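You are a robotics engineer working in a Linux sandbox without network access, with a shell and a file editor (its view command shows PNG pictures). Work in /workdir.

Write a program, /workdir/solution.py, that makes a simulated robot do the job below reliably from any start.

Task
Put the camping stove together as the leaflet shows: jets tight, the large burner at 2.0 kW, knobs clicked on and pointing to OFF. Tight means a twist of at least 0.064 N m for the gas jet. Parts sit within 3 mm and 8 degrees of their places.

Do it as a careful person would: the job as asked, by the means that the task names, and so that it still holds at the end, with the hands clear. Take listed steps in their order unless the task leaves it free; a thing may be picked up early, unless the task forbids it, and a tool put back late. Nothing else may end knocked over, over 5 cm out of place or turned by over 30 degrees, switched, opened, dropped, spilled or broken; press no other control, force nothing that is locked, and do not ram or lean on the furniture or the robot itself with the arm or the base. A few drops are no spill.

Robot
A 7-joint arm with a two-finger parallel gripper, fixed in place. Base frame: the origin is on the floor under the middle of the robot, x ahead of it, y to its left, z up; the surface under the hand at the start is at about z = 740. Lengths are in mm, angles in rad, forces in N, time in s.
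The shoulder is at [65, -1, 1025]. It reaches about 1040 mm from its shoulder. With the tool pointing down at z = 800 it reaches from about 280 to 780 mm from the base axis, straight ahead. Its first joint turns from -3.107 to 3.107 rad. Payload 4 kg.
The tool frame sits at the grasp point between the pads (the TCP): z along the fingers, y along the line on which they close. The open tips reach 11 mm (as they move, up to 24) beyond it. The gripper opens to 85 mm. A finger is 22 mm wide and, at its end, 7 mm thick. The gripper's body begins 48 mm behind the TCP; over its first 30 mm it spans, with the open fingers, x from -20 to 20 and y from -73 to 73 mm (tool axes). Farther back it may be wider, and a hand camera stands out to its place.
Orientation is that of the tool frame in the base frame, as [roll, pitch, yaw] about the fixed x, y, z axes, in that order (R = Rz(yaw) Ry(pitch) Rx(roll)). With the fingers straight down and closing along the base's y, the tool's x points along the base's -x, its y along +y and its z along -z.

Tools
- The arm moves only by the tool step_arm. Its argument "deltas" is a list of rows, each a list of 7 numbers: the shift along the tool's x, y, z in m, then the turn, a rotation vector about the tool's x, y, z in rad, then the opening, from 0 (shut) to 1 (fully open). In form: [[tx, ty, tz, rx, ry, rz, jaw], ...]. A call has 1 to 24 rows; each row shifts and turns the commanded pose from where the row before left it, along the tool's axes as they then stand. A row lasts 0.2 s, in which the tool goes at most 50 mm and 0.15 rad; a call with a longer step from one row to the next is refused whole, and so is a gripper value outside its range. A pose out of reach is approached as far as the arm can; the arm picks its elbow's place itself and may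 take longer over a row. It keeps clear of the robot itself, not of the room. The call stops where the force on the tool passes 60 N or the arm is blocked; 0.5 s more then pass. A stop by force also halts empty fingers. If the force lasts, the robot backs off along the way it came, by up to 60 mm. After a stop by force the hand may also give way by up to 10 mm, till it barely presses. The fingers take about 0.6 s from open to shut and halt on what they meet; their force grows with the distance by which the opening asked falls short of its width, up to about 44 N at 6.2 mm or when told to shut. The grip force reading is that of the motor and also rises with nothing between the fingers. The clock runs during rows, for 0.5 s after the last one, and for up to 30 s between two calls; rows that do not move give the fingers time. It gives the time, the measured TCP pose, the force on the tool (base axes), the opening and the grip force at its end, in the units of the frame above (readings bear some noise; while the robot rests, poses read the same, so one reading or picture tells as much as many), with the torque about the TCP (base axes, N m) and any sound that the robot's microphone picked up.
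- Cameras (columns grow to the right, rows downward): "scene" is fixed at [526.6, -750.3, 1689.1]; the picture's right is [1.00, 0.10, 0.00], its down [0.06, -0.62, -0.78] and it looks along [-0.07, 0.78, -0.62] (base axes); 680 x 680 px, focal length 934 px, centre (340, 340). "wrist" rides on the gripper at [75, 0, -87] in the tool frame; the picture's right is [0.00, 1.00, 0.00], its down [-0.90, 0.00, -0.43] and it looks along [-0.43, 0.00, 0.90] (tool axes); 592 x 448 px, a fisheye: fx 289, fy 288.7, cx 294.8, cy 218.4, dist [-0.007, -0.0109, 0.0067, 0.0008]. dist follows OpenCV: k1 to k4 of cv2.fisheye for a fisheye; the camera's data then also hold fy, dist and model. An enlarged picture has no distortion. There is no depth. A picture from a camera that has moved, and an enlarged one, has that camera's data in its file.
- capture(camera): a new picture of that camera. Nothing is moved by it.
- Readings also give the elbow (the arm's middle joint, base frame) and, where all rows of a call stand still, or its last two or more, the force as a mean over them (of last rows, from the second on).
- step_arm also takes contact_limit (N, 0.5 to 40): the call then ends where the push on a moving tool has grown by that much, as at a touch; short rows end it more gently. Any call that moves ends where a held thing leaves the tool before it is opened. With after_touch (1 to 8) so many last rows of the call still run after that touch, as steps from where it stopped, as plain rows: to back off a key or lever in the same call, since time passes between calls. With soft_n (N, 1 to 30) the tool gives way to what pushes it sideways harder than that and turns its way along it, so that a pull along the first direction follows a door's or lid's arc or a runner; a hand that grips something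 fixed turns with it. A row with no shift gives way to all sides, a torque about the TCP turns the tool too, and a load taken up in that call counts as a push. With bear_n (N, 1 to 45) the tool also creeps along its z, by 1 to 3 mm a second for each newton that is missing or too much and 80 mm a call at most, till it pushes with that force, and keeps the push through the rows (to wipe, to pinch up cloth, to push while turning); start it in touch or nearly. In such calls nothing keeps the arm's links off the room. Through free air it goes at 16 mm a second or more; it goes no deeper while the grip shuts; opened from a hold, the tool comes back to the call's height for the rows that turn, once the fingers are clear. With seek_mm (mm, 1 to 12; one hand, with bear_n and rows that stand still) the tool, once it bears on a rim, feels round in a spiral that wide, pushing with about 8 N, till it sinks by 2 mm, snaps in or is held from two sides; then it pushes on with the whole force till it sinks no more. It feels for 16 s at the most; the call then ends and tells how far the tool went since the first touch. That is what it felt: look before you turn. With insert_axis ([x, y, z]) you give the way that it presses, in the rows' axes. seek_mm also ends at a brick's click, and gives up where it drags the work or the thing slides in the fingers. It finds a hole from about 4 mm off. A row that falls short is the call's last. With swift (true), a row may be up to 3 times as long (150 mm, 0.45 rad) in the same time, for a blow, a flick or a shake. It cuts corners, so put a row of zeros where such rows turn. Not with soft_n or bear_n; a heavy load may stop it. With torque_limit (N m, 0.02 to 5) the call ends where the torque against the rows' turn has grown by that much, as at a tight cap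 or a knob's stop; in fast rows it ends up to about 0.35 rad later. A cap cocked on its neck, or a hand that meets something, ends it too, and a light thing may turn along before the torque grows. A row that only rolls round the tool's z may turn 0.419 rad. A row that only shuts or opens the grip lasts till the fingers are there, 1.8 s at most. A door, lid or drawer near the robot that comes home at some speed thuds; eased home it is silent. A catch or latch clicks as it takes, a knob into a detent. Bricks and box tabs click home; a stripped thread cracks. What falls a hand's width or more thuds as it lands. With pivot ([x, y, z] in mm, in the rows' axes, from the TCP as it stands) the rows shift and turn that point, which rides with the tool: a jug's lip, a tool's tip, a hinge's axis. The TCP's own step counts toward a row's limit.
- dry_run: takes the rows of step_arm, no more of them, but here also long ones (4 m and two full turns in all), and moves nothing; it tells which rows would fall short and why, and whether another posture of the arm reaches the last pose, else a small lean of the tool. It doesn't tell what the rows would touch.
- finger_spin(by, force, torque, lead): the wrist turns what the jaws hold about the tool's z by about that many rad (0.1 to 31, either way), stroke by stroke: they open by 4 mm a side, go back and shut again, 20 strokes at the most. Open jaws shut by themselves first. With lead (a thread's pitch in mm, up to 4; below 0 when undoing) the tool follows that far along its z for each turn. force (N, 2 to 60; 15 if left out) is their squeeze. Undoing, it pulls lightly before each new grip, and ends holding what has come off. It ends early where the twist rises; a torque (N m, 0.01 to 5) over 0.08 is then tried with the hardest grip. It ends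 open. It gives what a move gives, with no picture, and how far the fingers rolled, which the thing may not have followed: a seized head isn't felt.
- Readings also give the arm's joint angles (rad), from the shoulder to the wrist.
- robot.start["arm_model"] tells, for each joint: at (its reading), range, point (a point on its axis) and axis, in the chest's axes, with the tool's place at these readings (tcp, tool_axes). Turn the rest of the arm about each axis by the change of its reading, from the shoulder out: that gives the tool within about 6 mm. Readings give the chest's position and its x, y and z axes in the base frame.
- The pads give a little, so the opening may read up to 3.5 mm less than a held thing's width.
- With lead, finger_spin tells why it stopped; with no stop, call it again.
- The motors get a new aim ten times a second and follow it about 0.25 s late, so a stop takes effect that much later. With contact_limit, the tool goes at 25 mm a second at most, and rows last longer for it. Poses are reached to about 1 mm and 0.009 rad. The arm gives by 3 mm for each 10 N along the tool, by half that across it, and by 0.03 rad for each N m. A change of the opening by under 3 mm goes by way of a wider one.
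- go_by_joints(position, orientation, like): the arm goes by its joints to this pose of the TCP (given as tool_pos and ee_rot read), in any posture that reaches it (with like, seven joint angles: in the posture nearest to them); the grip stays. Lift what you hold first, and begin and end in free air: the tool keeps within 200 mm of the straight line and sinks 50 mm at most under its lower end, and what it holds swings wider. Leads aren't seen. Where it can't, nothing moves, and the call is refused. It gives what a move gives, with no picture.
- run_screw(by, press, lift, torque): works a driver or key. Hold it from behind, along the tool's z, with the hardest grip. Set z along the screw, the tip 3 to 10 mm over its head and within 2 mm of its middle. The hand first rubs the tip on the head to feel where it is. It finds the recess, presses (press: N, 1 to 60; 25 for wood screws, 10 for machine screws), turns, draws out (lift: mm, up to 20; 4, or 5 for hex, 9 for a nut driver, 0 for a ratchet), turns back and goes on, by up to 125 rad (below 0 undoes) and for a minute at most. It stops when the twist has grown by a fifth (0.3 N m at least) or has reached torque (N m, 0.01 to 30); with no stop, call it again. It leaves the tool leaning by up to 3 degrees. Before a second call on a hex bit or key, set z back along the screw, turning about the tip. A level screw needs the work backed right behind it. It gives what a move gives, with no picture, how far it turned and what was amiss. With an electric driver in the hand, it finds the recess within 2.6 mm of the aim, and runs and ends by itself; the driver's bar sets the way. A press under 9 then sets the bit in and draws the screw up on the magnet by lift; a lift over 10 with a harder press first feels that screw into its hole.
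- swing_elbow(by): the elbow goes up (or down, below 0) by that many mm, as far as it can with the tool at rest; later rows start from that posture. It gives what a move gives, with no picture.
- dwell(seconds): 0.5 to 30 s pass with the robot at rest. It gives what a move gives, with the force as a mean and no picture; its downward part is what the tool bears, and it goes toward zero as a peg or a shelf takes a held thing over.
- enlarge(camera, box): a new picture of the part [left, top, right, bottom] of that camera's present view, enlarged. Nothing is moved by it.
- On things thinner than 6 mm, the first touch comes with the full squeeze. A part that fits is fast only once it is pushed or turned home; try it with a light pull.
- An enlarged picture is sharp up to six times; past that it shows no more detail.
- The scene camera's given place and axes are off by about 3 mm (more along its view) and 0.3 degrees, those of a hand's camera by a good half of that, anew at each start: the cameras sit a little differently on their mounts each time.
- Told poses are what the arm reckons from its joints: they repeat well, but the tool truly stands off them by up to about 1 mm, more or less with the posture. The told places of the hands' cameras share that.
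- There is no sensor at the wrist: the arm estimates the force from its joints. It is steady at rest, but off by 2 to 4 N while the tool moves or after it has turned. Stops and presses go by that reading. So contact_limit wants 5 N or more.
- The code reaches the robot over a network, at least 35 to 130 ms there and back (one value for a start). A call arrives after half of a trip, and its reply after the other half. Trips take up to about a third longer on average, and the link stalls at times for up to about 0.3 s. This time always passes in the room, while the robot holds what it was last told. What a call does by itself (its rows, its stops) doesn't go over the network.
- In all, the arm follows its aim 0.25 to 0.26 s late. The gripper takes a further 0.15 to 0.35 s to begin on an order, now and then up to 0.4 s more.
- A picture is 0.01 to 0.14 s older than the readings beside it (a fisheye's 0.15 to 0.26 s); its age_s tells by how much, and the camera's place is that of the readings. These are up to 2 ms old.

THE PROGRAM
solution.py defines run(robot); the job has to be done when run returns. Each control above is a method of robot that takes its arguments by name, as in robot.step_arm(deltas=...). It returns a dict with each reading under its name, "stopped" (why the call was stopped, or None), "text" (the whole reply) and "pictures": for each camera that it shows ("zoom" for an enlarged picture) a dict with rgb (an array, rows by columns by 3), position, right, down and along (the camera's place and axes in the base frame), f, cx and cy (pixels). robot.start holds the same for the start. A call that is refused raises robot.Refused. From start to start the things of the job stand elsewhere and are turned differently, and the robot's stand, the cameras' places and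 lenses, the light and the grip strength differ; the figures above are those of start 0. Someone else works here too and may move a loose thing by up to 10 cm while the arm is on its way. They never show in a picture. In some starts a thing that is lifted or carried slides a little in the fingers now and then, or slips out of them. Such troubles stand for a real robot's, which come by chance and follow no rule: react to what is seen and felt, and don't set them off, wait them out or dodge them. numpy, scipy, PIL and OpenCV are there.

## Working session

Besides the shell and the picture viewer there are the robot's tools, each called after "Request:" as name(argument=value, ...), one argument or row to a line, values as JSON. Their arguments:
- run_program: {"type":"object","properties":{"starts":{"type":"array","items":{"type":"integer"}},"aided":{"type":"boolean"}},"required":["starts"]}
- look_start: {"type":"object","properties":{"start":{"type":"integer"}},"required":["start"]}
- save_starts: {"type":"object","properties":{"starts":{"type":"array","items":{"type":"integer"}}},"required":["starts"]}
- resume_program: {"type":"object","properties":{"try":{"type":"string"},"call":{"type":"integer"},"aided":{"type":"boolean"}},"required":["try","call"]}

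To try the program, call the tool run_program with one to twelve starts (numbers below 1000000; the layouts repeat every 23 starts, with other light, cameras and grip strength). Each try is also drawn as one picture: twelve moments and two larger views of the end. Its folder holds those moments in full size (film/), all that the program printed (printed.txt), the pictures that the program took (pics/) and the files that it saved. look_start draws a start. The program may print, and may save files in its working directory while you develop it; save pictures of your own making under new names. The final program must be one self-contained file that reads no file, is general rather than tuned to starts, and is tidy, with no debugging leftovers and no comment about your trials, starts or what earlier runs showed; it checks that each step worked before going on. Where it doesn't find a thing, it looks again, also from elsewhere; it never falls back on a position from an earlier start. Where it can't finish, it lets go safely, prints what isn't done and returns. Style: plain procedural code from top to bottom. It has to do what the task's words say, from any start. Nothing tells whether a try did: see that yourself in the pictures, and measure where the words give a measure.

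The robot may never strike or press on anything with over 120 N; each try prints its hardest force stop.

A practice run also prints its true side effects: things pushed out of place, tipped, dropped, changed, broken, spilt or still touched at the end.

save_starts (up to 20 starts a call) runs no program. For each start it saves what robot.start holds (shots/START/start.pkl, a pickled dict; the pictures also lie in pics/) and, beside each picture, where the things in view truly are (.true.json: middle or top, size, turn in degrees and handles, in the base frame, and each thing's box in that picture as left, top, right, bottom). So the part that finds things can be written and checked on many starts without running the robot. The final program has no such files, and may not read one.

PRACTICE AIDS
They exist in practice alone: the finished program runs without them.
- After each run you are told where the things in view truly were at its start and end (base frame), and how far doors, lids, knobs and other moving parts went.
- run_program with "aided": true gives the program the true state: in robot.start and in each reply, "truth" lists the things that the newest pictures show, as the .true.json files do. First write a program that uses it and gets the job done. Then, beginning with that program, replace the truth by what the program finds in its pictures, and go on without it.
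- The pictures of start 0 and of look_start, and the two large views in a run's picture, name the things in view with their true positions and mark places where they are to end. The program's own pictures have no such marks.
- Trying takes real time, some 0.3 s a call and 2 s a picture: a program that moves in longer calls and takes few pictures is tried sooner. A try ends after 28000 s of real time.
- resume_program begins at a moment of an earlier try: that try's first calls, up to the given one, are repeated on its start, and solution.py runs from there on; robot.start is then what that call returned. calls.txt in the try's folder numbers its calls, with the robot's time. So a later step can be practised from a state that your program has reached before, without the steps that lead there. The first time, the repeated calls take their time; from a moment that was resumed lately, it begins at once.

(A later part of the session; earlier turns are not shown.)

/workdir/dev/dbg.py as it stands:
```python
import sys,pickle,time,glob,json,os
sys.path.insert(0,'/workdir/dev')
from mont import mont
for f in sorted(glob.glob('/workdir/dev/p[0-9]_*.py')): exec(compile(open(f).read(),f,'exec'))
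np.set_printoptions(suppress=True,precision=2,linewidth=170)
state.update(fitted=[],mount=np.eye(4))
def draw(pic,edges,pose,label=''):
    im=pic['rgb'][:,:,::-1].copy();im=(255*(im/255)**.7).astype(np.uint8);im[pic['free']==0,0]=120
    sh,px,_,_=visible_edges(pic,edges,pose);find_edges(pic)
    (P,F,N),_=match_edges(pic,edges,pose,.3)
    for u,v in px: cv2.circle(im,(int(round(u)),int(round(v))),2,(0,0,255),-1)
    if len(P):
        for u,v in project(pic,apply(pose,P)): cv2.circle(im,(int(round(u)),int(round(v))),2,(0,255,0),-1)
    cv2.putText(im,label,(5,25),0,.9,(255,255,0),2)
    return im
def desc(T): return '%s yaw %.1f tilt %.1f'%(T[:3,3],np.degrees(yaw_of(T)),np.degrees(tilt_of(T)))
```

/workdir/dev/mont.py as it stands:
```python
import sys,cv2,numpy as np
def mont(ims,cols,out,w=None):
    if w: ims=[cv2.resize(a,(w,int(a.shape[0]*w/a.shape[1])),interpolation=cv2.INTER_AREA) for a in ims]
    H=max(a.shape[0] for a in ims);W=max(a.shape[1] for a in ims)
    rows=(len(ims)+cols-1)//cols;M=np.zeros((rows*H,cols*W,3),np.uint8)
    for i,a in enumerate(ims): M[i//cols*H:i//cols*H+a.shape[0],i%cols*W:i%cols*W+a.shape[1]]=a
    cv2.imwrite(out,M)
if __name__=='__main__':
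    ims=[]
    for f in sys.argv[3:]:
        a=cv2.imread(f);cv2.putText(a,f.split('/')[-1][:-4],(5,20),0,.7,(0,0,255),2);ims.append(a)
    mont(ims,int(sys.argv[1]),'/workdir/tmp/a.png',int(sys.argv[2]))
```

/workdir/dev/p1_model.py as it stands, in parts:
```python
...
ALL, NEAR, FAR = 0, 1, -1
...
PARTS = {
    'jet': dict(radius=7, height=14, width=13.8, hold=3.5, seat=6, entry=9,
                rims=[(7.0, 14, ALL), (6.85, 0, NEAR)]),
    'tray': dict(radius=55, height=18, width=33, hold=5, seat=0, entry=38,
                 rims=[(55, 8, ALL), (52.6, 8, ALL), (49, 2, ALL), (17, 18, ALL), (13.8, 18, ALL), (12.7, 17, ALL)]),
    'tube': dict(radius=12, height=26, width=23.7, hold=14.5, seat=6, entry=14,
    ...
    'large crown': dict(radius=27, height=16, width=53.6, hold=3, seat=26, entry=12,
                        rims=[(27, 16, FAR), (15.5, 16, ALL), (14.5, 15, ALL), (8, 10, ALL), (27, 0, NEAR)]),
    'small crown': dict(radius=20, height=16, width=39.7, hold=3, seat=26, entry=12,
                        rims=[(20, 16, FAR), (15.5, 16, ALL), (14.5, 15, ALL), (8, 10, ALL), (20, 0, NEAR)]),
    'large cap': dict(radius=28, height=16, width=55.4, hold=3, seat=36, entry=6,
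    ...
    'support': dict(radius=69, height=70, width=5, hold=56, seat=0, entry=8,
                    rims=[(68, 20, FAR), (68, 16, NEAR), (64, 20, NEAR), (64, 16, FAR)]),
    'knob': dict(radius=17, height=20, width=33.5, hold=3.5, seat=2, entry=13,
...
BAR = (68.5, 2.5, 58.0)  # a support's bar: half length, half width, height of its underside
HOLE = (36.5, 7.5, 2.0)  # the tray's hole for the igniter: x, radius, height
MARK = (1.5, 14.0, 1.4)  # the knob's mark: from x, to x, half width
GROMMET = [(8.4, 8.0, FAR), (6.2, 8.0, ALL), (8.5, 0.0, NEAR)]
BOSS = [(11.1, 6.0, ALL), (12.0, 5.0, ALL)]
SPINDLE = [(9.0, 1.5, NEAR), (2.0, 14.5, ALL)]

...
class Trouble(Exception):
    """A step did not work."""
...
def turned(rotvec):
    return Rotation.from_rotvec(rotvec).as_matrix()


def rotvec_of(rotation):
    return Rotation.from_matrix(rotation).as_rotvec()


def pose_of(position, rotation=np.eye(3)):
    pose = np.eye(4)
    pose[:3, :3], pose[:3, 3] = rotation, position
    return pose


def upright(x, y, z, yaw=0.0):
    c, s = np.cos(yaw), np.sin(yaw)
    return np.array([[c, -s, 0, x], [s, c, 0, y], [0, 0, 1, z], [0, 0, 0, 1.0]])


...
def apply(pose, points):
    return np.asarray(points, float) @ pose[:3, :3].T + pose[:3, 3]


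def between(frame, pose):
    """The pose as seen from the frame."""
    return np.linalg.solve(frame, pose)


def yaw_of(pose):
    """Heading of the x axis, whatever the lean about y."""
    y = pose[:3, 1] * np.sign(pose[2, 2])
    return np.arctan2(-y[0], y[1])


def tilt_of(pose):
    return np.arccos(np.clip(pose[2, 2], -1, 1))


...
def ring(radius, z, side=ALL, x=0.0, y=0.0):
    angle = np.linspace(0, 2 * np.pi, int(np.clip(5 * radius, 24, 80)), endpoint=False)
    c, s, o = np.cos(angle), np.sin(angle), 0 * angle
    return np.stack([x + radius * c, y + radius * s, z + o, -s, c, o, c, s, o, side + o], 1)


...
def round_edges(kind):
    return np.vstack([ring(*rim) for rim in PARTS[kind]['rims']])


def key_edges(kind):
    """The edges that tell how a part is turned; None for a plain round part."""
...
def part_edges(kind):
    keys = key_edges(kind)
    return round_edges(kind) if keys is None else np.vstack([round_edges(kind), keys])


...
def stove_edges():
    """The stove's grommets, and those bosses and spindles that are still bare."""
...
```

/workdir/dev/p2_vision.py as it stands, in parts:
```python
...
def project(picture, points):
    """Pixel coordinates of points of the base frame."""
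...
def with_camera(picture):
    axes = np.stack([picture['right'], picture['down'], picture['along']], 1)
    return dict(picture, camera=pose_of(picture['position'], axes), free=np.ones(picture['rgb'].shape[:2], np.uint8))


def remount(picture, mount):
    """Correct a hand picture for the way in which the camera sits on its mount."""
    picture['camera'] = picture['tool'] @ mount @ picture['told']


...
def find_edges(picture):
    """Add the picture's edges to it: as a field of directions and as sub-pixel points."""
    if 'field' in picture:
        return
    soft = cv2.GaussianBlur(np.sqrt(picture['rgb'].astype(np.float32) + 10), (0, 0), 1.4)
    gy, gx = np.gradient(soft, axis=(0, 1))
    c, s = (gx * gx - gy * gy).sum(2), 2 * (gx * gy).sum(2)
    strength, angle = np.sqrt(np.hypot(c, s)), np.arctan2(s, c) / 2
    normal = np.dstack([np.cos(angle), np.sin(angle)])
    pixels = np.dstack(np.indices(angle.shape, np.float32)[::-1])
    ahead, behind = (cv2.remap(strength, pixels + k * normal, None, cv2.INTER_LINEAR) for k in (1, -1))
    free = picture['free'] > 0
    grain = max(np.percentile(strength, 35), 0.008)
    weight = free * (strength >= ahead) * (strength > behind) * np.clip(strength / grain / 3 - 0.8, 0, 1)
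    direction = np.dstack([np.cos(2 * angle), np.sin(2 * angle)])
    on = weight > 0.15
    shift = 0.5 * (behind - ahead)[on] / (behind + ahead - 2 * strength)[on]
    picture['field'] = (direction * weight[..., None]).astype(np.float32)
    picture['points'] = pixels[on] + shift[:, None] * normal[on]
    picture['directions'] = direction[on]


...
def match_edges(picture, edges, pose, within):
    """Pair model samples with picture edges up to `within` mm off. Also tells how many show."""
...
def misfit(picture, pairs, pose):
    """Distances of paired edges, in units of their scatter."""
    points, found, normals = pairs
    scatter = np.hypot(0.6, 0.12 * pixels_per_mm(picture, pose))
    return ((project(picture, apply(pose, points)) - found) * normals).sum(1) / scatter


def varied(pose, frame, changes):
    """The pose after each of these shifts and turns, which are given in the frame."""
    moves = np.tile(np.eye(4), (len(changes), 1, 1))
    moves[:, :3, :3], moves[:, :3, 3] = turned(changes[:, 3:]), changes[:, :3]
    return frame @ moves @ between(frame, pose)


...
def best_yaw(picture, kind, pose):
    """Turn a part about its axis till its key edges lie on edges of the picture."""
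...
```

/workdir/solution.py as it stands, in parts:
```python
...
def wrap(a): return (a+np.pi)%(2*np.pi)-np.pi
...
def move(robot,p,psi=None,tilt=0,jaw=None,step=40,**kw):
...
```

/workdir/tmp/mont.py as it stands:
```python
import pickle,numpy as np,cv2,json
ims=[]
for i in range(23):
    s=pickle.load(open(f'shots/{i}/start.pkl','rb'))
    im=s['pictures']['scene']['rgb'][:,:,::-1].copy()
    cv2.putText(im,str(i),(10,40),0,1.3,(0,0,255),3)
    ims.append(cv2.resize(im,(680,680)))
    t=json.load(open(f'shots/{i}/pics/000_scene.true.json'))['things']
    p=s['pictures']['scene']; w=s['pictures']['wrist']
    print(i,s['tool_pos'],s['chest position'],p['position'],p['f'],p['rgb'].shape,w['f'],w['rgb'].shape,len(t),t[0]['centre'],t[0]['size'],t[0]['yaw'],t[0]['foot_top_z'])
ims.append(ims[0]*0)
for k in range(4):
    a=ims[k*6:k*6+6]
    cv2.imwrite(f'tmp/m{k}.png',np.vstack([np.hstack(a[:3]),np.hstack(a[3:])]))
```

View /workdir/tmp/a.png

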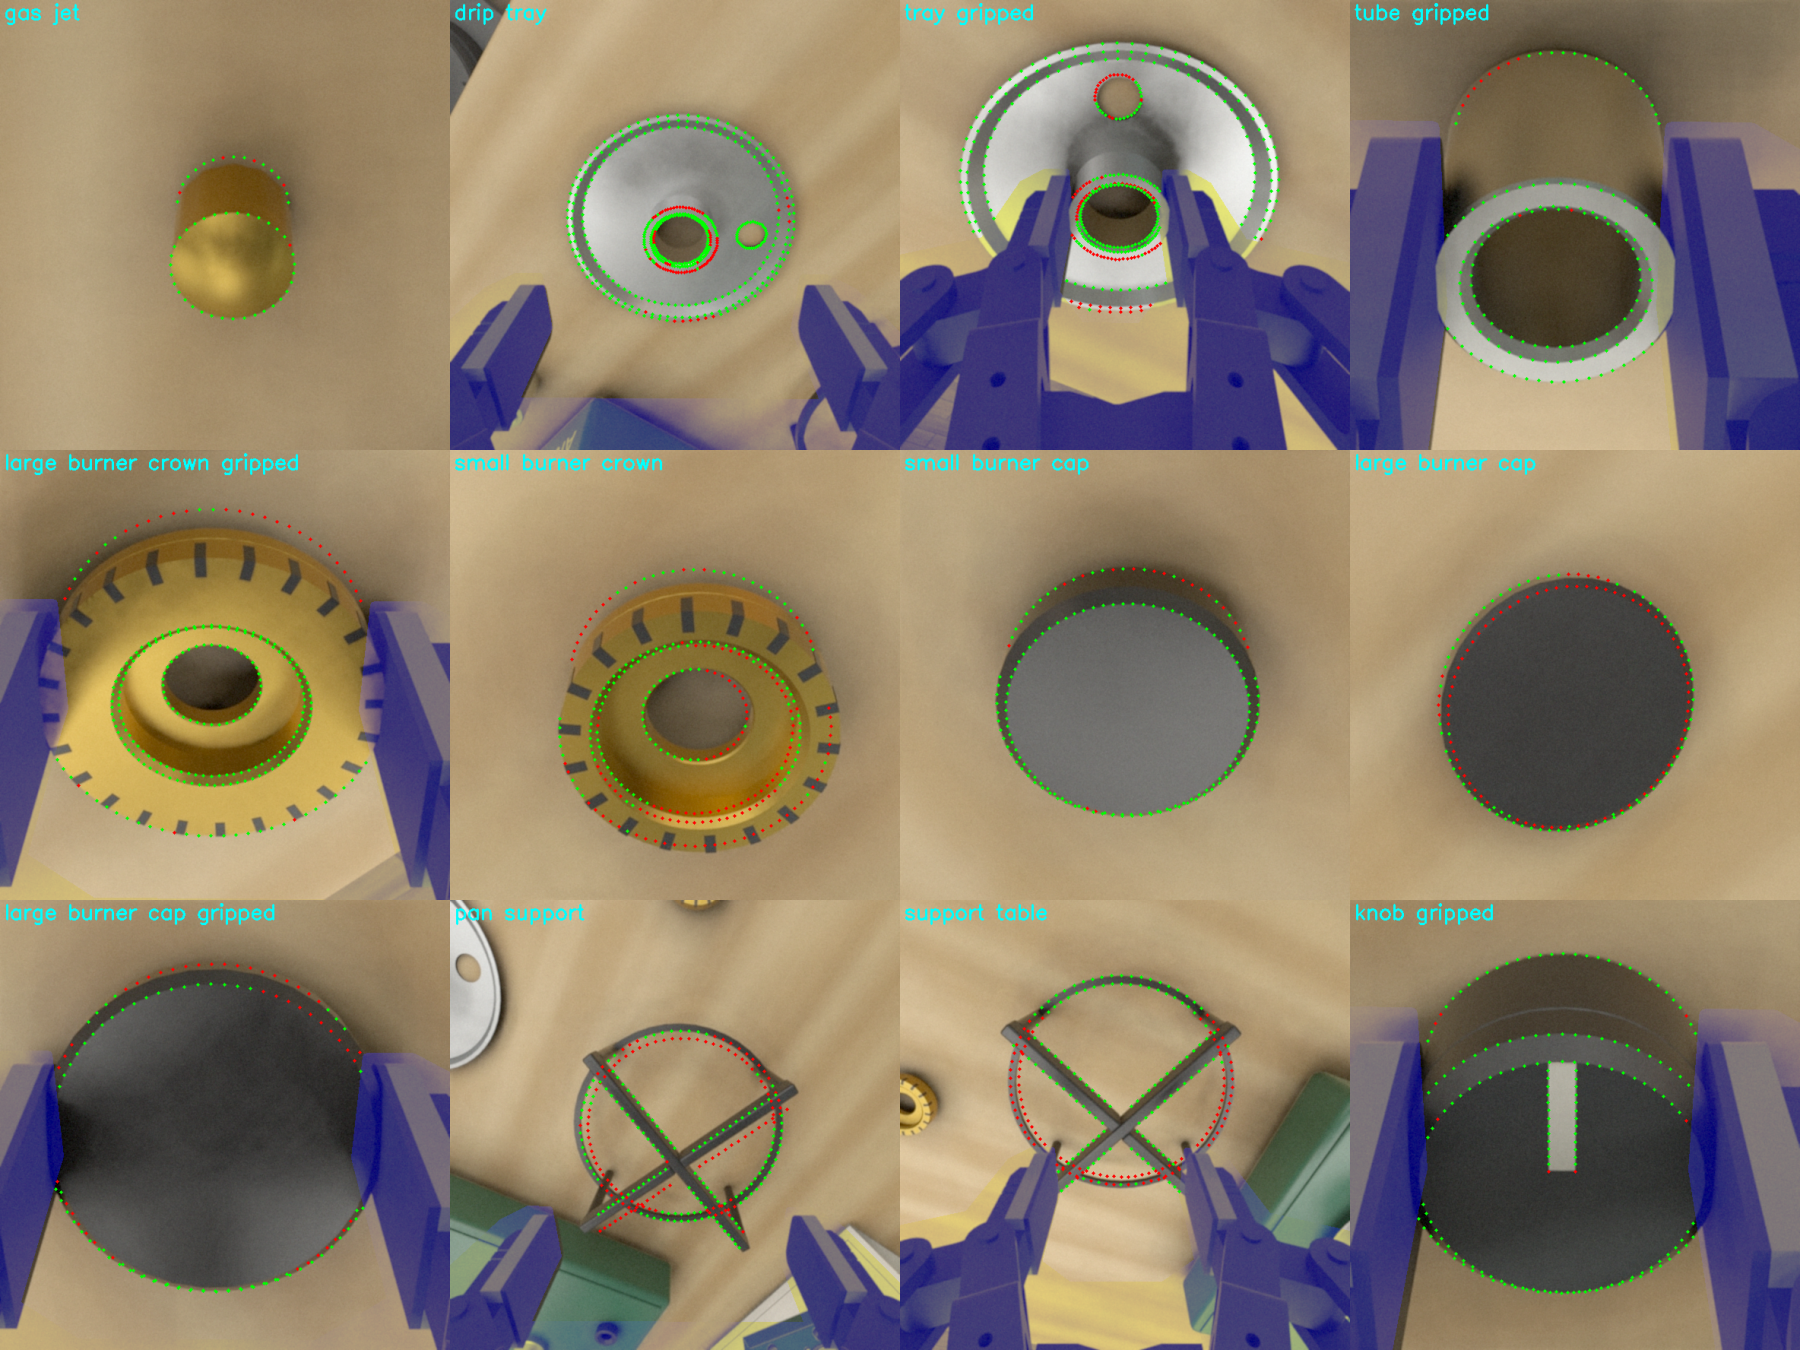

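```bash
cd /workdir
cat > dev/p3_motion.py <<'E'
# ------------------------------------------------------------------ moving the arm

def read(reply):
    """Keep a reply's readings. The commanded pose stays within the arm's accuracy of them."""
    tool = pose_of(reply['tool_pos'], Rotation.from_euler('xyz', reply['ee_rot']).as_matrix())
    aim = state.get('aim', tool)
    shift = np.clip(aim[:3, 3] - tool[:3, 3], -0.7, 0.7)
    turn = np.clip(rotvec_of(aim[:3, :3] @ tool[:3, :3].T), -0.006, 0.006)
    state.update(tool=tool, aim=pose_of(tool[:3, 3] + shift, turned(turn) @ tool[:3, :3]),
                 opening=reply['opening'], roll=reply['joint angles'][6])
    return reply


def begin(robot):
    start = robot.start
    read(start)
    joints = np.array(start['arm_model']['point'])
    state.update(robot=robot, jaw=85.0, mount=np.eye(4), fitted=[], loose=[], held=None,
                 shoulder=start['chest position'] + np.array([*joints[0, :2], joints[1, 2]]),
                 arm=np.linalg.norm(joints[3] - joints[1]) + np.linalg.norm(joints[5] - joints[3]),
                 hand=np.linalg.norm(start['arm_model']['tcp'] - joints[5]))
    state['scene'] = with_camera(start['pictures']['scene'])
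    state['lens'] = with_camera(start['pictures']['wrist'])
    state['lens']['camera'] = between(state['tool'], state['lens']['camera'])


def hand_pose(position, heading, lean=0.0):
    """Fingers down, the camera's side toward the heading, the tips swung that way by the lean."""
    return upright(*position, heading) @ np.diag([1.0, -1, -1, 1]) @ pose_of((0, 0, 0), turned([0, lean, 0]))


def bearing(position):
    return np.arctan2(position[1] - state['shoulder'][1], position[0] - state['shoulder'][0])


def outward(angle):
    return np.array([np.cos(angle), np.sin(angle), 0])


def wrist_of(pose):
    return pose[:3, 3] - state['hand'] * pose[:3, 2]


def spare_reach(pose):
    return state['arm'] - np.linalg.norm(wrist_of(pose) - state['shoulder'])


def roll_of(pose):
    """About where the last joint stands in this pose."""
    return wrap(yaw_of(pose) - bearing(wrist_of(pose)))


def within_reach(pose, spare=2.0):
    """The pose, drawn toward the shoulder as far as the arm needs."""
    pose = pose.copy()
    for _ in range(12):
        pose[:3, 3] -= max(0.0, spare - spare_reach(pose)) * outward(bearing(wrist_of(pose)))
    return pose


def follow(poses, **options):
    """Go through these poses, one row each."""
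    for first in range(0, len(poses), 24):
        rows = []
        for pose in poses[first:first + 24]:
            step = between(state['aim'], pose)
            rows.append([*(step[:3, 3] / 1000).tolist(), *rotvec_of(step[:3, :3]).tolist(), float(state['jaw'] / 85)])
            state['aim'] = pose
        reply = read(state['robot'].step_arm(deltas=rows, **options))
        if reply['stopped']:
            break
    return reply


def rest(rows=1, **options):
    return follow([state['aim']] * rows, **options)


def set_jaw(opening):
    state['jaw'] = min(opening, 85.0)
    return rest()


def straight(start, goal, step):
    shift, turn = goal[:3, 3] - start[:3, 3], rotvec_of(goal[:3, :3] @ start[:3, :3].T)
    count = int(max(np.linalg.norm(shift) / step, np.linalg.norm(turn) / 0.1)) + 1
    return [pose_of(start[:3, 3] + share * shift, turned(share * turn) @ start[:3, :3])
            for share in np.arange(1, count + 1) / count]


def go(poses):
    """Follow a way through free air and come to rest at its end."""
    goal = poses[-1]
    for _ in range(3):
        reply = follow(poses + [goal])
        if reply['stopped']:
            raise Trouble('the arm was ' + reply['stopped'])
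        error = between(goal, state['tool'])
        if np.linalg.norm(error[:3, 3]) < 1.3 and np.linalg.norm(rotvec_of(error[:3, :3])) < 0.012:
            return
        poses = straight(state['aim'], goal, 15)
    if np.linalg.norm(error[:3, 3]) > 4:
        raise Trouble('the arm fell short of its aim')


def go_straight(goal, step=20):
    go(straight(state['aim'], goal, step))


def feel_to(goal, limit=8.0, step=2.5):
    """Go straight and slowly; tells whether a touch ended the move."""
    return bool(follow(straight(state['aim'], goal, step), contact_limit=limit)['stopped'])


def travel(goal):
    """Rise over all things, swing round the shoulder on the inner one of both radii, and sink."""
    def polar(pose):
        position, heading = pose[:3, 3], yaw_of(pose)
        return np.array([np.linalg.norm((position - state['shoulder'])[:2]), bearing(position), position[2],
                         wrap(heading - bearing(position)), np.arcsin(pose[:3, 2] @ outward(heading))])

    def pose_at(radius, angle, z, roll, lean):
        x, y, _ = state['shoulder'] + radius * outward(angle)
        return within_reach(hand_pose((x, y, z), angle + roll, lean))

    start, end = polar(state['aim']), polar(goal)
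    start[3] = state['roll'] + wrap(start[3] - state['roll'])
    hanging = 25 + (PARTS[state['held']]['hold'] + 5 if state['held'] else 0)
    tops = [TABLE + DECK + 38] + [TABLE + DECK + pose[2, 3] + PARTS[kind]['height'] for kind, _, pose in state['fitted']]
    up, over = start.copy(), end.copy()
    up[2], over[2] = np.maximum([start[2], end[2]], max(tops) + 12 + hanging)
    inner, outer = (up, over) if up[0] < over[0] else (over, up)
    corner = inner + (outer - inner) * [0.1, 0.8, 0.5, 0.7, 0.3]
    poses, stops = [], [start, up, corner, over, end]
    for a, b in zip(stops, stops[1:]):
        d = b - a
        length = np.linalg.norm([d[0], d[1] * max(a[0], b[0]), d[2]])
        count = int(np.ceil(max(length / (28 if state['held'] else 38), np.hypot(d[1] + d[3], d[4]) / 0.12)))
        poses += [pose_at(*(a + d * k / count)) for k in range(1, count + 1)]
    way = [state['aim']]
    for pose in poses[:-1] + [goal]:
        step = between(way[-1], pose)
        is_long = np.linalg.norm(step[:3, 3]) > 45 or np.linalg.norm(rotvec_of(step[:3, :3])) > 0.135
        way += straight(way[-1], pose, 30) if is_long else [pose]
    go(way[1:])


# ------------------------------------------------------------------ looking with the hand

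def look(point, radius):
    """An enlarged hand picture of the ball of this radius round the point."""
    lens = state['lens']
    local = apply(np.linalg.inv(state['tool']), point)
    half = np.clip(lens['f'] * np.arctan(radius / np.linalg.norm(local - lens['camera'][:3, 3])), 50, 190)
    height, width = lens['rgb'].shape[:2]
    u, v = np.clip(project(lens, local), half, [width - half, height - half])
    reply = state['robot'].enlarge(camera='wrist', box=[float(k) for k in (u - half, v - half, u + half, v + half)])
    return hand_picture(reply['pictures']['zoom'], state['tool'], state['opening'])


def look_at_part(kind, pose, margin=10):
    return look(apply(pose, (0, 0, PARTS[kind]['height'] * 0.7)), PARTS[kind]['radius'] + margin)


def look_around():
    return hand_picture(state['robot'].capture(camera='wrist')['pictures']['wrist'], state['tool'], state['opening'])


def viewpoint(point, distance, roll=0.0):
    """A pose whose camera is this far over the point, or as nearly over it as the arm reaches."""
    for lean in np.arange(0, 1.0, 0.05):
        pose = hand_pose((0, 0, 0), bearing(point) + roll, lean)
        slant = max(0.0, lean - 0.55)
        eye = point + distance * (np.array([0, 0, np.cos(slant)]) - np.sin(slant) * outward(bearing(point) + roll))
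        pose[:3, 3] = eye - apply(pose, state['lens']['camera'][:3, 3])
        if spare_reach(pose) > 15:
            break
    return within_reach(pose)


E
cat > dev/logwrap.py <<'E'


# ---- development logging
import pickle as _pk, time as _tm
_LOG=[]
_hp=hand_picture
def hand_picture(raw,tool,opening):
    p=_hp(raw,tool,opening);p['n']=len(_LOG)
    _LOG.append(dict(raw={k:(cv2.imencode('.png',v)[1] if k=='rgb' else v) for k,v in raw.items()},tool=tool,opening=opening,tag=state.get('tag'),mount=state['mount'],fits=[],stove=state.get('stove'),fitted=list(state['fitted'])))
    return p
def _d(T): return '%.2f %.2f %.2f yaw %.1f tilt %.1f'%(*T[:3,3],np.degrees(yaw_of(T)),np.degrees(tilt_of(T)))
_fit=fit
def fit(pictures,edges,guess,spread,frame=None):
    import sys
    T,q=_fit(pictures,edges,guess,spread,frame)
    if 'n' in pictures[-1]:
        _LOG[pictures[-1]['n']]['fits'].append(dict(pics=[p['n'] for p in pictures],free=[np.packbits(p['free']) for p in pictures],edges=edges,guess=guess,spread=spread,frame=frame,T=T,q=q,who=sys._getframe(1).f_code.co_name))
    print('      fit',sys._getframe(1).f_code.co_name,[p.get('n') for p in pictures],_d(T),'d',np.round(T[:3,3]-guess[:3,3],1),'q %.2f'%q)
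    return T,q
_read=read
_STD={'text','clock','tool_pos','ee_rot','wrist_force','ft_torque','opening','gripper_force','joint angles','elbow',"joints allow a turn about the tool's z of",'chest position','chest axes','truth','pictures','mean force'}
def read(r):
    x=[l[:150] for l in r['text'].split('\n') if l.split(':')[0] not in _STD]
    x=[l.split(': the force on the tool changed')[0] for l in x]
    if x: print('      t',r['clock'],r['tool_pos'],'F',r['wrist_force'],'o',r['opening'],x)
    if 'truth' in r: state['truth']=r['truth']
    return _read(r)
_run=run
def run(robot):
    t=_tm.time()
    try: _run(robot)
    finally:
        _pk.dump(_LOG,open('log.pkl','wb'));print('real time',round(_tm.time()-t));print(' '*2500)
E
cat dev/p[1-3]_*.py - dev/logwrap.py > solution.py <<'E'
def run(robot):
    begin(robot)
    T=robot.start['truth']
    st=upright(*T[0]['centre'][:2],794,np.radians(T[0]['yaw']))@upright(0,16,0)
    state['stove']=st
    for x,y,z,roll,lean in [(0,-20,110,1.9,0),(-40,-60,100,0,.5),(40,-60,100,0,-.15),(0,-20,110,-1.9,0),(88,-30,70,-1,0.2),(-88,-30,70,1,0.2),(-88,-110,50,0,0),(88,-110,50,2,0)]:
        p=apply(st,(x,y,z));travel(hand_pose(p,bearing(p)+roll,lean));state['tag']='stove'
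        look(apply(st,(x,y/2 if y>-100 else -99,0)),110 if z>80 else 70 if z>60 else 30)
    seen=set()
    for o in sorted(T[1:15],key=lambda o:bearing(o['centre'])):
        k=o['name'].replace('burner ','');k=k if k in PARTS else k.split()[-1]
        if k in seen: continue
        seen.add(k);c=np.array([*o['centre'][:2],740.]);top=c+[0,0,PARTS[k]['height']]
        travel(viewpoint(top,170));state['tag']='wide';look_around();state['tag']=(k,c);look_at_part(k,upright(*c))
        for roll,lean in ((-1.3,0),(0,-.15),(1.3,0)):
            if k=='large cap': roll*=.5;lean=.25
            travel(within_reach(hand_pose(top+[0,0,45]-10*outward(bearing(c)+roll),bearing(c)+roll,lean),8));look_at_part(k,upright(*c),5)
E
```

```text
(no output)
```

Request:
run_program(
  starts=[7],
  aided=true,
)

```text
start 7: the program ran to its end; ended at 173 s after 102 calls; force stops 0; side effects: none; picture: runs/009_start7/film.png
truly, at the start (base frame, mm): stove body middle [391.0, 458.0, 786.0], turned -45.0 degrees; drip tray middle [76.0, 579.0, 749.0], turned 18.0 degrees; mixing tube middle [318.0, 288.0, 753.0], turned -16.0 degrees; large burner crown middle [674.0, 98.0, 748.0], turned 153.0 degrees; large burner cap middle [50.0, 784.0, 748.0], turned -154.0 degrees; pan support middle [210.0, 681.0, 775.0], turned -25.0 degrees; drip tray middle [567.0, 177.0, 749.0], turned -106.0 degrees; mixing tube middle [205.0, 344.0, 753.0], turned -162.0 degrees; small burner crown middle [-89.0, 646.0, 748.0], turned -174.0 degrees; small burner cap middle [553.0, 17.0, 748.0], turned -69.0 degrees; pan support middle [712.0, 293.0, 775.0], turned -114.0 degrees; gas jet middle [235.0, 398.0, 747.0], turned -146.0 degrees; control knob middle [183.0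, 432.0, 750.0], turned -30.0 degrees; gas jet middle [315.0, 226.0, 747.0], turned 31.0 degrees; control knob middle [435.0, 123.0, 750.0], turned -153.0 degrees; leaflet middle [556.0, 669.0, 873.0], turned -54.0 degrees
truly, at the end (base frame, mm): stove body middle [391.0, 458.0, 786.0], turned -45.0 degrees; drip tray middle [76.0, 579.0, 749.0], turned 18.0 degrees; mixing tube middle [318.0, 288.0, 753.0], turned -16.0 degrees; large burner crown middle [674.0, 98.0, 748.0], turned 153.0 degrees; large burner cap middle [50.0, 784.0, 748.0], turned -154.0 degrees; pan support middle [210.0, 681.0, 775.0], turned -25.0 degrees; drip tray middle [596.0, 169.0, 749.0], turned -106.0 degrees; mixing tube middle [205.0, 344.0, 753.0], turned -162.0 degrees; small burner crown middle [-89.0, 646.0, 748.0], turned -174.0 degrees; pan support middle [712.0, 293.0, 775.0], turned -114.0 degrees; gas jet middle [235.0, 398.0, 747.0], turned -146.0 degrees; control knob middle [183.0, 432.0, 750.0], turned -30.0 degrees
```

```bash
cd /workdir; python3 - <<'E'
s=open('dev/p2_vision.py').read()
s=s.replace("""    weight = free * (strength >= ahead) * (strength > behind) * np.clip(strength / grain / 3 - 0.8, 0, 1)
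""","""    shading = np.sqrt(np.square(np.gradient(cv2.GaussianBlur(soft, (0, 0), 5), axis=(0, 1))).sum((0, 3)))
    weight = free * (strength >= ahead) * (strength > behind) * np.clip((strength - shading) / grain / 3 - 0.6, 0, 1)
""")
open('dev/p2_vision.py','w').write(s)
E
cat >> dev/dbg.py <<'E'
def load(run): return pickle.load(open(glob.glob(f'/workdir/runs/{run:03d}_*/log.pkl')[0],'rb'))
def getpic(l,mount=None):
    state['mount']=l['mount'] if mount is None else mount
    return hand_picture(dict(l['raw'],rgb=cv2.imdecode(l['raw']['rgb'],1)),l['tool'],l['opening'])
E
cat > tmp/t2.py <<'E'
exec(open('dev/dbg.py').read())
L=load(9);P=[getpic(l) for l in L[:8]];st=L[0]['stove']
Ts=[]
for p in P:
    T,q=fit([p],stove_edges(),st,[3,3,2,0,0,.01]);print(desc(T),q);Ts.append(T)
def rings(d):
    G=[(d[0],8,FAR),(d[1],8,ALL),(d[2],d[3],NEAR)];B=[(d[4],d[5],ALL),(d[6],d[7],ALL)];S=[(d[8],d[9],NEAR),(d[10],d[11],ALL)]
    E=[]
    def rg(r,z,s,x,y):
        e=ring(10,z,s,x,y);e[:,:2]=[x,y]+r*e[:,6:8];return e
    for s in(-1,1):
        E+=[rg(*g,s*d[12]+x*d[13],y*d[13]) for g in G for x in(-1,1) for y in(-1,1)]+[rg(*g,s*d[12],0) for g in B]+[rg(*g,s*d[12],d[14]) for g in S]
    return np.vstack(E)
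d0=np.array([8.4,6.2,8.5,0,11.1,6,12,5,9,1.5,2,14.5,88,46.67,-99])
x=np.r_[np.zeros(12),d0];sp=np.array([2,2,2,.004,.004,.004,5,5,5,.002,.002,.05])
def setup(x):
    for p in P: remount(p,pose_of(x[:3]*sp[:3],turned(x[3:6]*sp[3:6])))
    return varied(st,st,(x[6:12]*sp[6:])[None])[0]
for it in range(4):
    E=rings(x[12:]);M=[]
    for p,T in zip(P,Ts):
        (a,b,c),n=match_edges(p,E,T,.4);M.append((cKDTree(E[:,:3]).query(a)[1],b,c))
    def res(x):
        T=setup(x);E=rings(x[12:])
        return np.concatenate([misfit(p,(E[i,:3],b,c),T) for p,(i,b,c) in zip(P,M)]+[x[:12]])
    x=least_squares(res,x,loss='soft_l1').x;T=setup(x);Ts=[T]*8
    print(x[:3]*2,x[3:6]*4,desc(T),x[12:],np.median(abs(res(x))),len(res(x)))
ims=[]
for p in P:
    T1,q=fit([p],rings(x[12:]),T,[1,1,1,0,0,.003]);print(T1[:3,3]-T[:3,3],q);ims.append(draw(p,rings(x[12:]),T))
pickle.dump(pose_of(x[:3]*sp[:3],turned(x[3:6]*sp[3:6])),open('tmp/mount7.pkl','wb'))
ims.append(cv2.cvtColor((255*np.linalg.norm(P[4]['field'],axis=2)).astype(np.uint8),8))
mont([ims[i] for i in (0,1,2,4,6,8)],3,'tmp/a.png')
E
python3 tmp/t2.py
```

```text
[401.69 470.03 795.03] yaw -44.3 tilt 0.0 0.8181818181818182
[401.44 468.54 794.47] yaw -44.7 tilt 0.0 0.8859813084112149
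[402.32 468.6  794.69] yaw -44.4 tilt 0.0 0.8508371385083714
[401.1  469.39 795.27] yaw -44.3 tilt 0.0 0.8117977528089888
[400.9  468.95 794.22] yaw -44.4 tilt 0.0 0.8805555555555555
[402.28 469.51 794.93] yaw -44.4 tilt 0.0 0.8533724340175953
[401.38 467.27 792.4 ] yaw -44.8 tilt 0.0 1.0
[404.03 469.29 792.76] yaw -44.9 tilt 0.0 0.8888888888888888
[ 0.32 -0.4   0.83] [ 1.96  0.85 -0.01] [401.67 469.52 793.71] yaw -44.4 tilt 0.1 [  8.45   6.22   8.6    0.27  11.16   6.12  11.89   4.5    8.98   1.59   2.02  13.91  88.2   46.73 -99.19] 0.7189750227086569 3620
[ 0.34 -0.43  0.82] [1.72 1.04 0.01] [401.7  469.53 793.67] yaw -44.4 tilt 0.1 [  8.46   6.22   8.61   0.29  11.19   6.02  11.84   4.32   8.99   1.62   2.04  13.86  88.21  46.75 -99.23] 0.6728313763389147 3570
[ 0.33 -0.46  0.78] [ 1.54  1.2  -0.18] [401.71 469.54 793.68] yaw -44.4 tilt 0.1 [  8.45   6.22   8.6    0.27  11.23   5.94  11.82   4.29   8.98   1.58   2.05  13.81  88.21  46.76 -99.27] 0.6839718989023444 3584
[ 0.34 -0.48  0.73] [ 1.38  1.23 -0.42] [401.71 469.54 793.72] yaw -44.4 tilt 0.1 [  8.45   6.22   8.61   0.26  11.25   5.89  11.82   4.3    8.99   1.63   2.06  13.76  88.21  46.77 -99.31] 0.6811257010074292 3586
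[-0.42 -0.03  0.14] 0.8319327731092437
[-0.21  0.02 -0.14] 0.8900293255131965
[ 0.23 -0.25 -0.03] 0.8862559241706162
[0.08 0.13 0.13] 0.847651775486827
[-0.42  0.02 -0.42] 0.9496567505720824
[0.08 0.03 0.03] 0.9262899262899262
[0.06 0.38 0.44] 0.958904109589041
[-0.38  0.07  0.76] 0.9041095890410958
```

View /workdir/tmp/a.png

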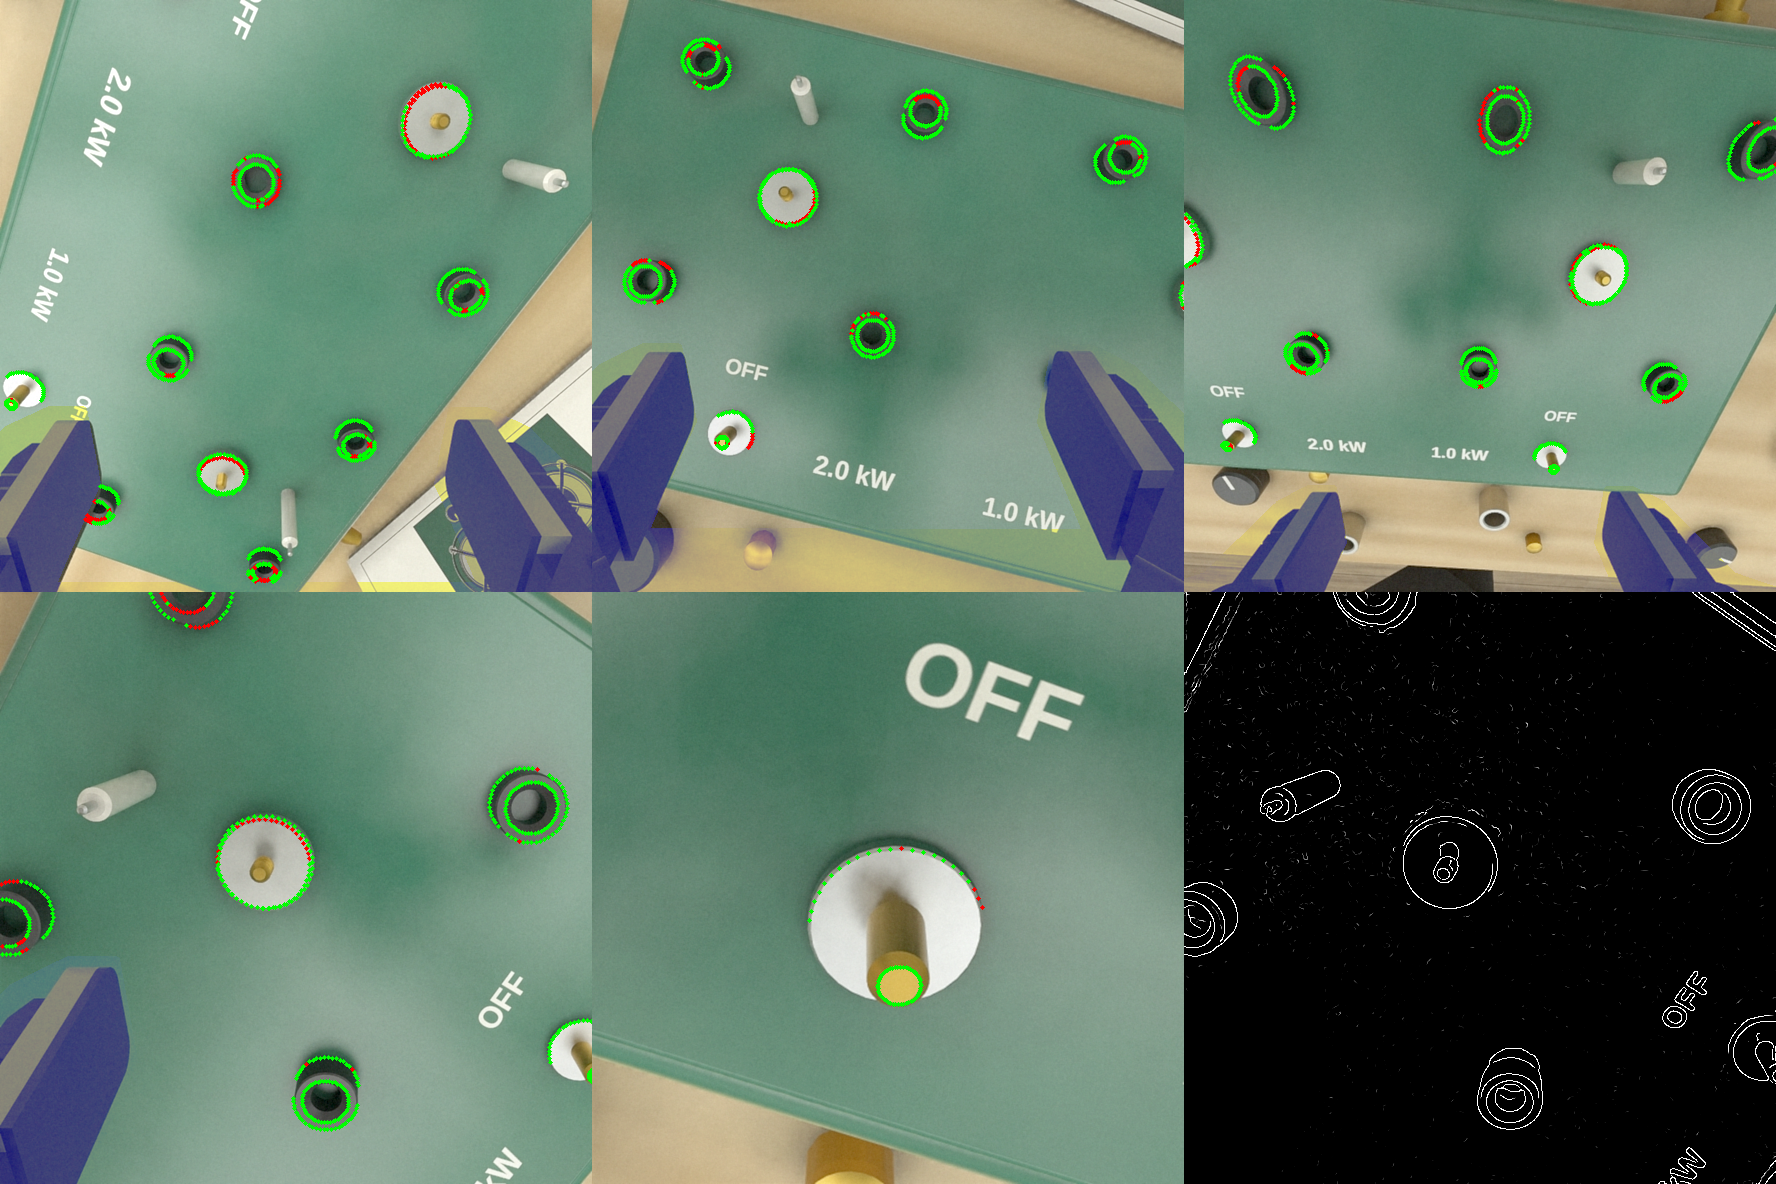

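```bash
cd /workdir; python3 - <<'E'
s=open('dev/p1_model.py').read()
s=s.replace("GROMMET = [(8.4, 8.0, FAR), (6.2, 8.0, ALL), (8.5, 0.0, NEAR)]","GROMMET = [(8.45, 8.0, FAR), (6.2, 8.0, ALL), (8.55, 0.2, NEAR)]")
s=s.replace("BOSS = [(11.1, 6.0, ALL), (12.0, 5.0, ALL)]","BOSS = [(11.2, 6.0, ALL), (11.9, 4.8, ALL)]")
s=s.replace("SPINDLE = [(9.0, 1.5, NEAR), (2.0, 14.5, ALL)]","SPINDLE = [(8.85, 1.5, ALL), (2.05, 14.0, ALL)]")
s=s.replace("(27, 0, NEAR)","(27, 6, NEAR)").replace("(20, 0, NEAR)","(20, 6, NEAR)").replace("(6.85, 0, NEAR)","(6.7, 1, NEAR)")
s=s.replace("[(68, 20, FAR), (68, 16, NEAR), (64, 20, NEAR), (64, 16, FAR)]","[(68, 26, FAR), (68, 22, NEAR), (64, 26, NEAR), (64, 22, FAR)]")
open('dev/p1_model.py','w').write(s)
E
cat > tmp/t3.py <<'E'
exec(open('dev/dbg.py').read())
L=load(9);mount=pickle.load(open('tmp/mount7.pkl','rb'));old=pickle.load(open('tmp/views.pkl','rb'))
V={}
for l in L:
    if isinstance(l['tag'],tuple): V.setdefault(l['tag'][0],[]).append((getpic(l,mount),l['tag'][1]))
ims=[]
for k,v in V.items():
    if len(sys.argv)>1 and k not in sys.argv: continue
    P=[];Ts=[]
    for p,T in old[k]: p.pop('field')
    for p,c in v+[(p,T[:3,3]-[0,0,0]) for p,T in old[k] if k!='small crown']:
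        T,q=fit([p],round_edges(k),upright(c[0],c[1],740),[3,3,.5,0,0,0])
        if key_edges(k) is not None: T,q=fit([p],part_edges(k),best_yaw(p,k,T),[1,1,.5,0,0,.03])
        if q>.3:P.append(p);Ts.append(T)
        print('  ',desc(T),'%.2f'%q,end='')
    rims=PARTS[k]['rims'];d0=np.array([r[:2] for r in rims]).ravel();n=len(d0)
    d0=np.r_[d0,dict(tray=HOLE,support=BAR,knob=MARK).get(k,[])]
    def model(d):
        global HOLE,BAR,MARK
        E=[]
        for i,r in enumerate(rims):
            e=ring(r[0],d[2*i+1],r[2]);e[:,:2]=d[2*i]*e[:,6:8];E.append(e)
        if k=='tray':HOLE=d[n:];e=ring(7,d[n+2]);e[:,:2]=[d[n],0]+d[n+1]*e[:,6:8];E.append(e)
        if k=='support':BAR=d[n:];E.append(key_edges(k))
        if k=='knob':MARK=d[n:];E.append(key_edges(k))
        return np.vstack(E)
    m=len(d0);x=np.r_[d0,np.zeros(4*len(P))];T0=[upright(*T[:2,3],740.3 if i>3 else 739.9,yaw_of(T)) for i,T in enumerate(Ts)]
    w=np.array([30 if (i%2 and i<n and d0[i]==PARTS[k]['height']) else .5 for i in range(m)])
    for it in (1.5,1,.7,.5,.4,.3):
        E=model(x[:m]);M=[]
        for p,T in zip(P,Ts):
            (a,b,c),_=match_edges(p,E,T,it if k in('support','jet') else min(it,.7));M.append((cKDTree(E[:,:3]).query(a)[1],b,c))
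        poses=lambda x:[T@upright(*e) for T,e in zip(T0,x[m:].reshape(-1,4))]
        def res(x):
            E=model(x[:m])
            return np.concatenate([misfit(p,(E[i,:3],b,c),T) for p,(i,b,c),T in zip(P,M,poses(x))]+[(x[:m]-d0)*w]+[x[m+2::4]*1]*4+[x[m+3::4]])
        x=least_squares(res,x,loss='soft_l1').x;Ts=poses(x)
    print('\n',k,x[:m],'dz',x[m+2::4],[round(len(match_edges(p,model(x[:m]),T,.3)[0][0])/match_edges(p,model(x[:m]),T,.3)[1],2) for p,T in zip(P,Ts)])
    ims+=[draw(P[i],model(x[:m]),Ts[i],k) for i in (2,)]
mont(ims,3,'tmp/a.png',520)
E
python3 tmp/t3.py | sed 's/ yaw -0.0//g; s/ tilt 0.0//g'
```

```text
   [554.11  18.4  738.49] 0.87   [554.06  18.4  739.01] 0.93   [552.81  18.63 738.41] 0.96   [553.88  17.7  738.7 ] 0.82   [736.8  131.52 740.25] 0.87
 small cap [19.17 16.   21.17 13.91 21.18  5.74] dz [-0.   -0.12  0.26  0.1  -0.1 ] [0.46, 0.95, 0.38, 0.71, 0.91]
   [675.19  99.8  740.95] 0.74   [675.16  98.61 740.27] 0.82   [675.48  99.07 740.12] 0.89   [674.94  99.7  740.23] 0.90   [544.58  11.89 741.14] 0.88   [545.03  11.95 741.35] 0.92   [544.66  13.74 741.51] 0.91
 large crown [27.26 16.   15.86 16.   14.67 14.74  8.28  9.93 27.28  6.38] dz [-0.03 -0.1   0.22  0.15  0.06  0.   -0.02] [0.84, 0.8, 0.75, 0.76, 0.91, 0.99, 0.97]
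   [435.66 124.27 739.24] yaw -63.1 0.99   [436.13 123.96 739.32] yaw -63.2 0.96   [435.79 124.12 739.76] yaw -64.4 0.90   [435.31 123.57 739.55] yaw -63.5 0.95   [198.88 370.43 741.26] yaw -153.3 0.86   [198.38 370.44 740.64] yaw -154.3 0.91   [198.21 370.78 741.03] yaw -154.2 0.94
 knob [15.   19.95 17.   17.85 17.09  0.09  2.33 13.87  1.4 ] dz [-0.56 -0.52  0.02 -0.29  1.05  0.4   0.79] [1.0, 0.98, 0.92, 0.96, 0.88, 0.92, 0.95]
   [567.83 179.36 739.82] yaw -16.1 0.92   [568.31 176.44 740.09] yaw -1.7 0.05   [566.92 177.02 739.78] yaw -15.9 0.05   [566.36 175.45 739.95] yaw -40.5 0.05   [ 75.79 558.41 742.7 ] yaw 77.0 0.82   [ 75.88 556.58 741.34] yaw 78.8 0.79   [ 76.45 556.01 741.04] yaw 78.7 0.74
 tray [55.62  6.78 53.39  6.83 49.52  1.69 17.37 17.95 13.89 18.06 12.83 16.29 36.35  7.5   2.07] dz [-1.46  1.77  0.02  0.4 ] [0.95, 0.81, 0.92, 0.87]
   [712.84 295.15 738.13] yaw -159.8 0.81   [713.03 294.16 737.54] yaw -69.1 0.65   [712.67 294.11 737.12] yaw -158.5 0.71   [712.72 293.52 737.52] yaw -68.5 0.69   [212.25 683.62 742.33] yaw 20.1 0.82   [211.49 681.45 739.88] yaw -159.8 0.71
 support [67.94 24.19 67.89 21.93 64.06 22.16 64.04 20.28 68.49  2.69 58.72] dz [ 0.04 -0.61 -1.08 -0.54  3.2   0.84] [0.81, 0.86, 0.8, 0.87, 0.85, 0.84]
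   [315.27 227.08 739.46] 1.00   [316.26 226.7  739.08] 0.90   [316.22 228.06 738.86] 0.82   [315.08 227.45 739.23] 0.96   [282.92 286.61 739.36] 0.88
 jet [ 6.91 14.    6.78  2.13] dz [-0.   -0.05  0.06  0.03 -0.01] [1.0, 1.0, 0.96, 1.0, 0.94]
   [318.58 289.8  739.05] 1.00   [318.58 289.36 739.55] 0.98   [318.26 289.34 739.24] 0.99   [318.84 289.07 739.24] 0.99   [-83.73 621.59 740.94] 0.94   [173.9  443.54 740.2 ] 0.96   [173.38 443.95 740.63] 0.93
 tube [12.08 25.9   9.35 26.13  8.36 24.96 12.55  0.35] dz [ 0.01  0.32 -1.44 -0.68  0.27  1.03  0.73] [0.41, 0.68, 0.96, 0.86, 0.85, 0.74, 0.81]
   [ 50.12 784.6  739.54] 0.51   [ 50.7  783.86 739.2 ] 0.58   [ 50.66 784.05 739.88] 0.58   [ 51.31 783.64 739.33] 0.58   [-43.15 758.45 740.17] 0.44   [-42.93 757.04 739.2 ] 0.65   [-42.59 757.05 740.41] 0.64
 large cap [28.34 16.   28.47 15.61 28.83  9.66] dz [ 0.01  0.03  0.01  0.   -0.01 -0.    0.05] [0.0, 0.05, 0.06, 0.01, 0.0, 0.08, 0.21]
   [-89.14 646.9  740.71] 0.94   [-87.69 646.95 740.63] 0.91   [-88.22 647.15 740.  ] 0.90   [-88.64 646.41 739.98] 0.97
 small crown [20.02 16.   15.75 16.   14.55 14.75  8.25 10.02 19.93  6.16] dz [ 0.02  0.05 -0.08  0.11] [0.95, 0.99, 0.99, 0.97]
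```

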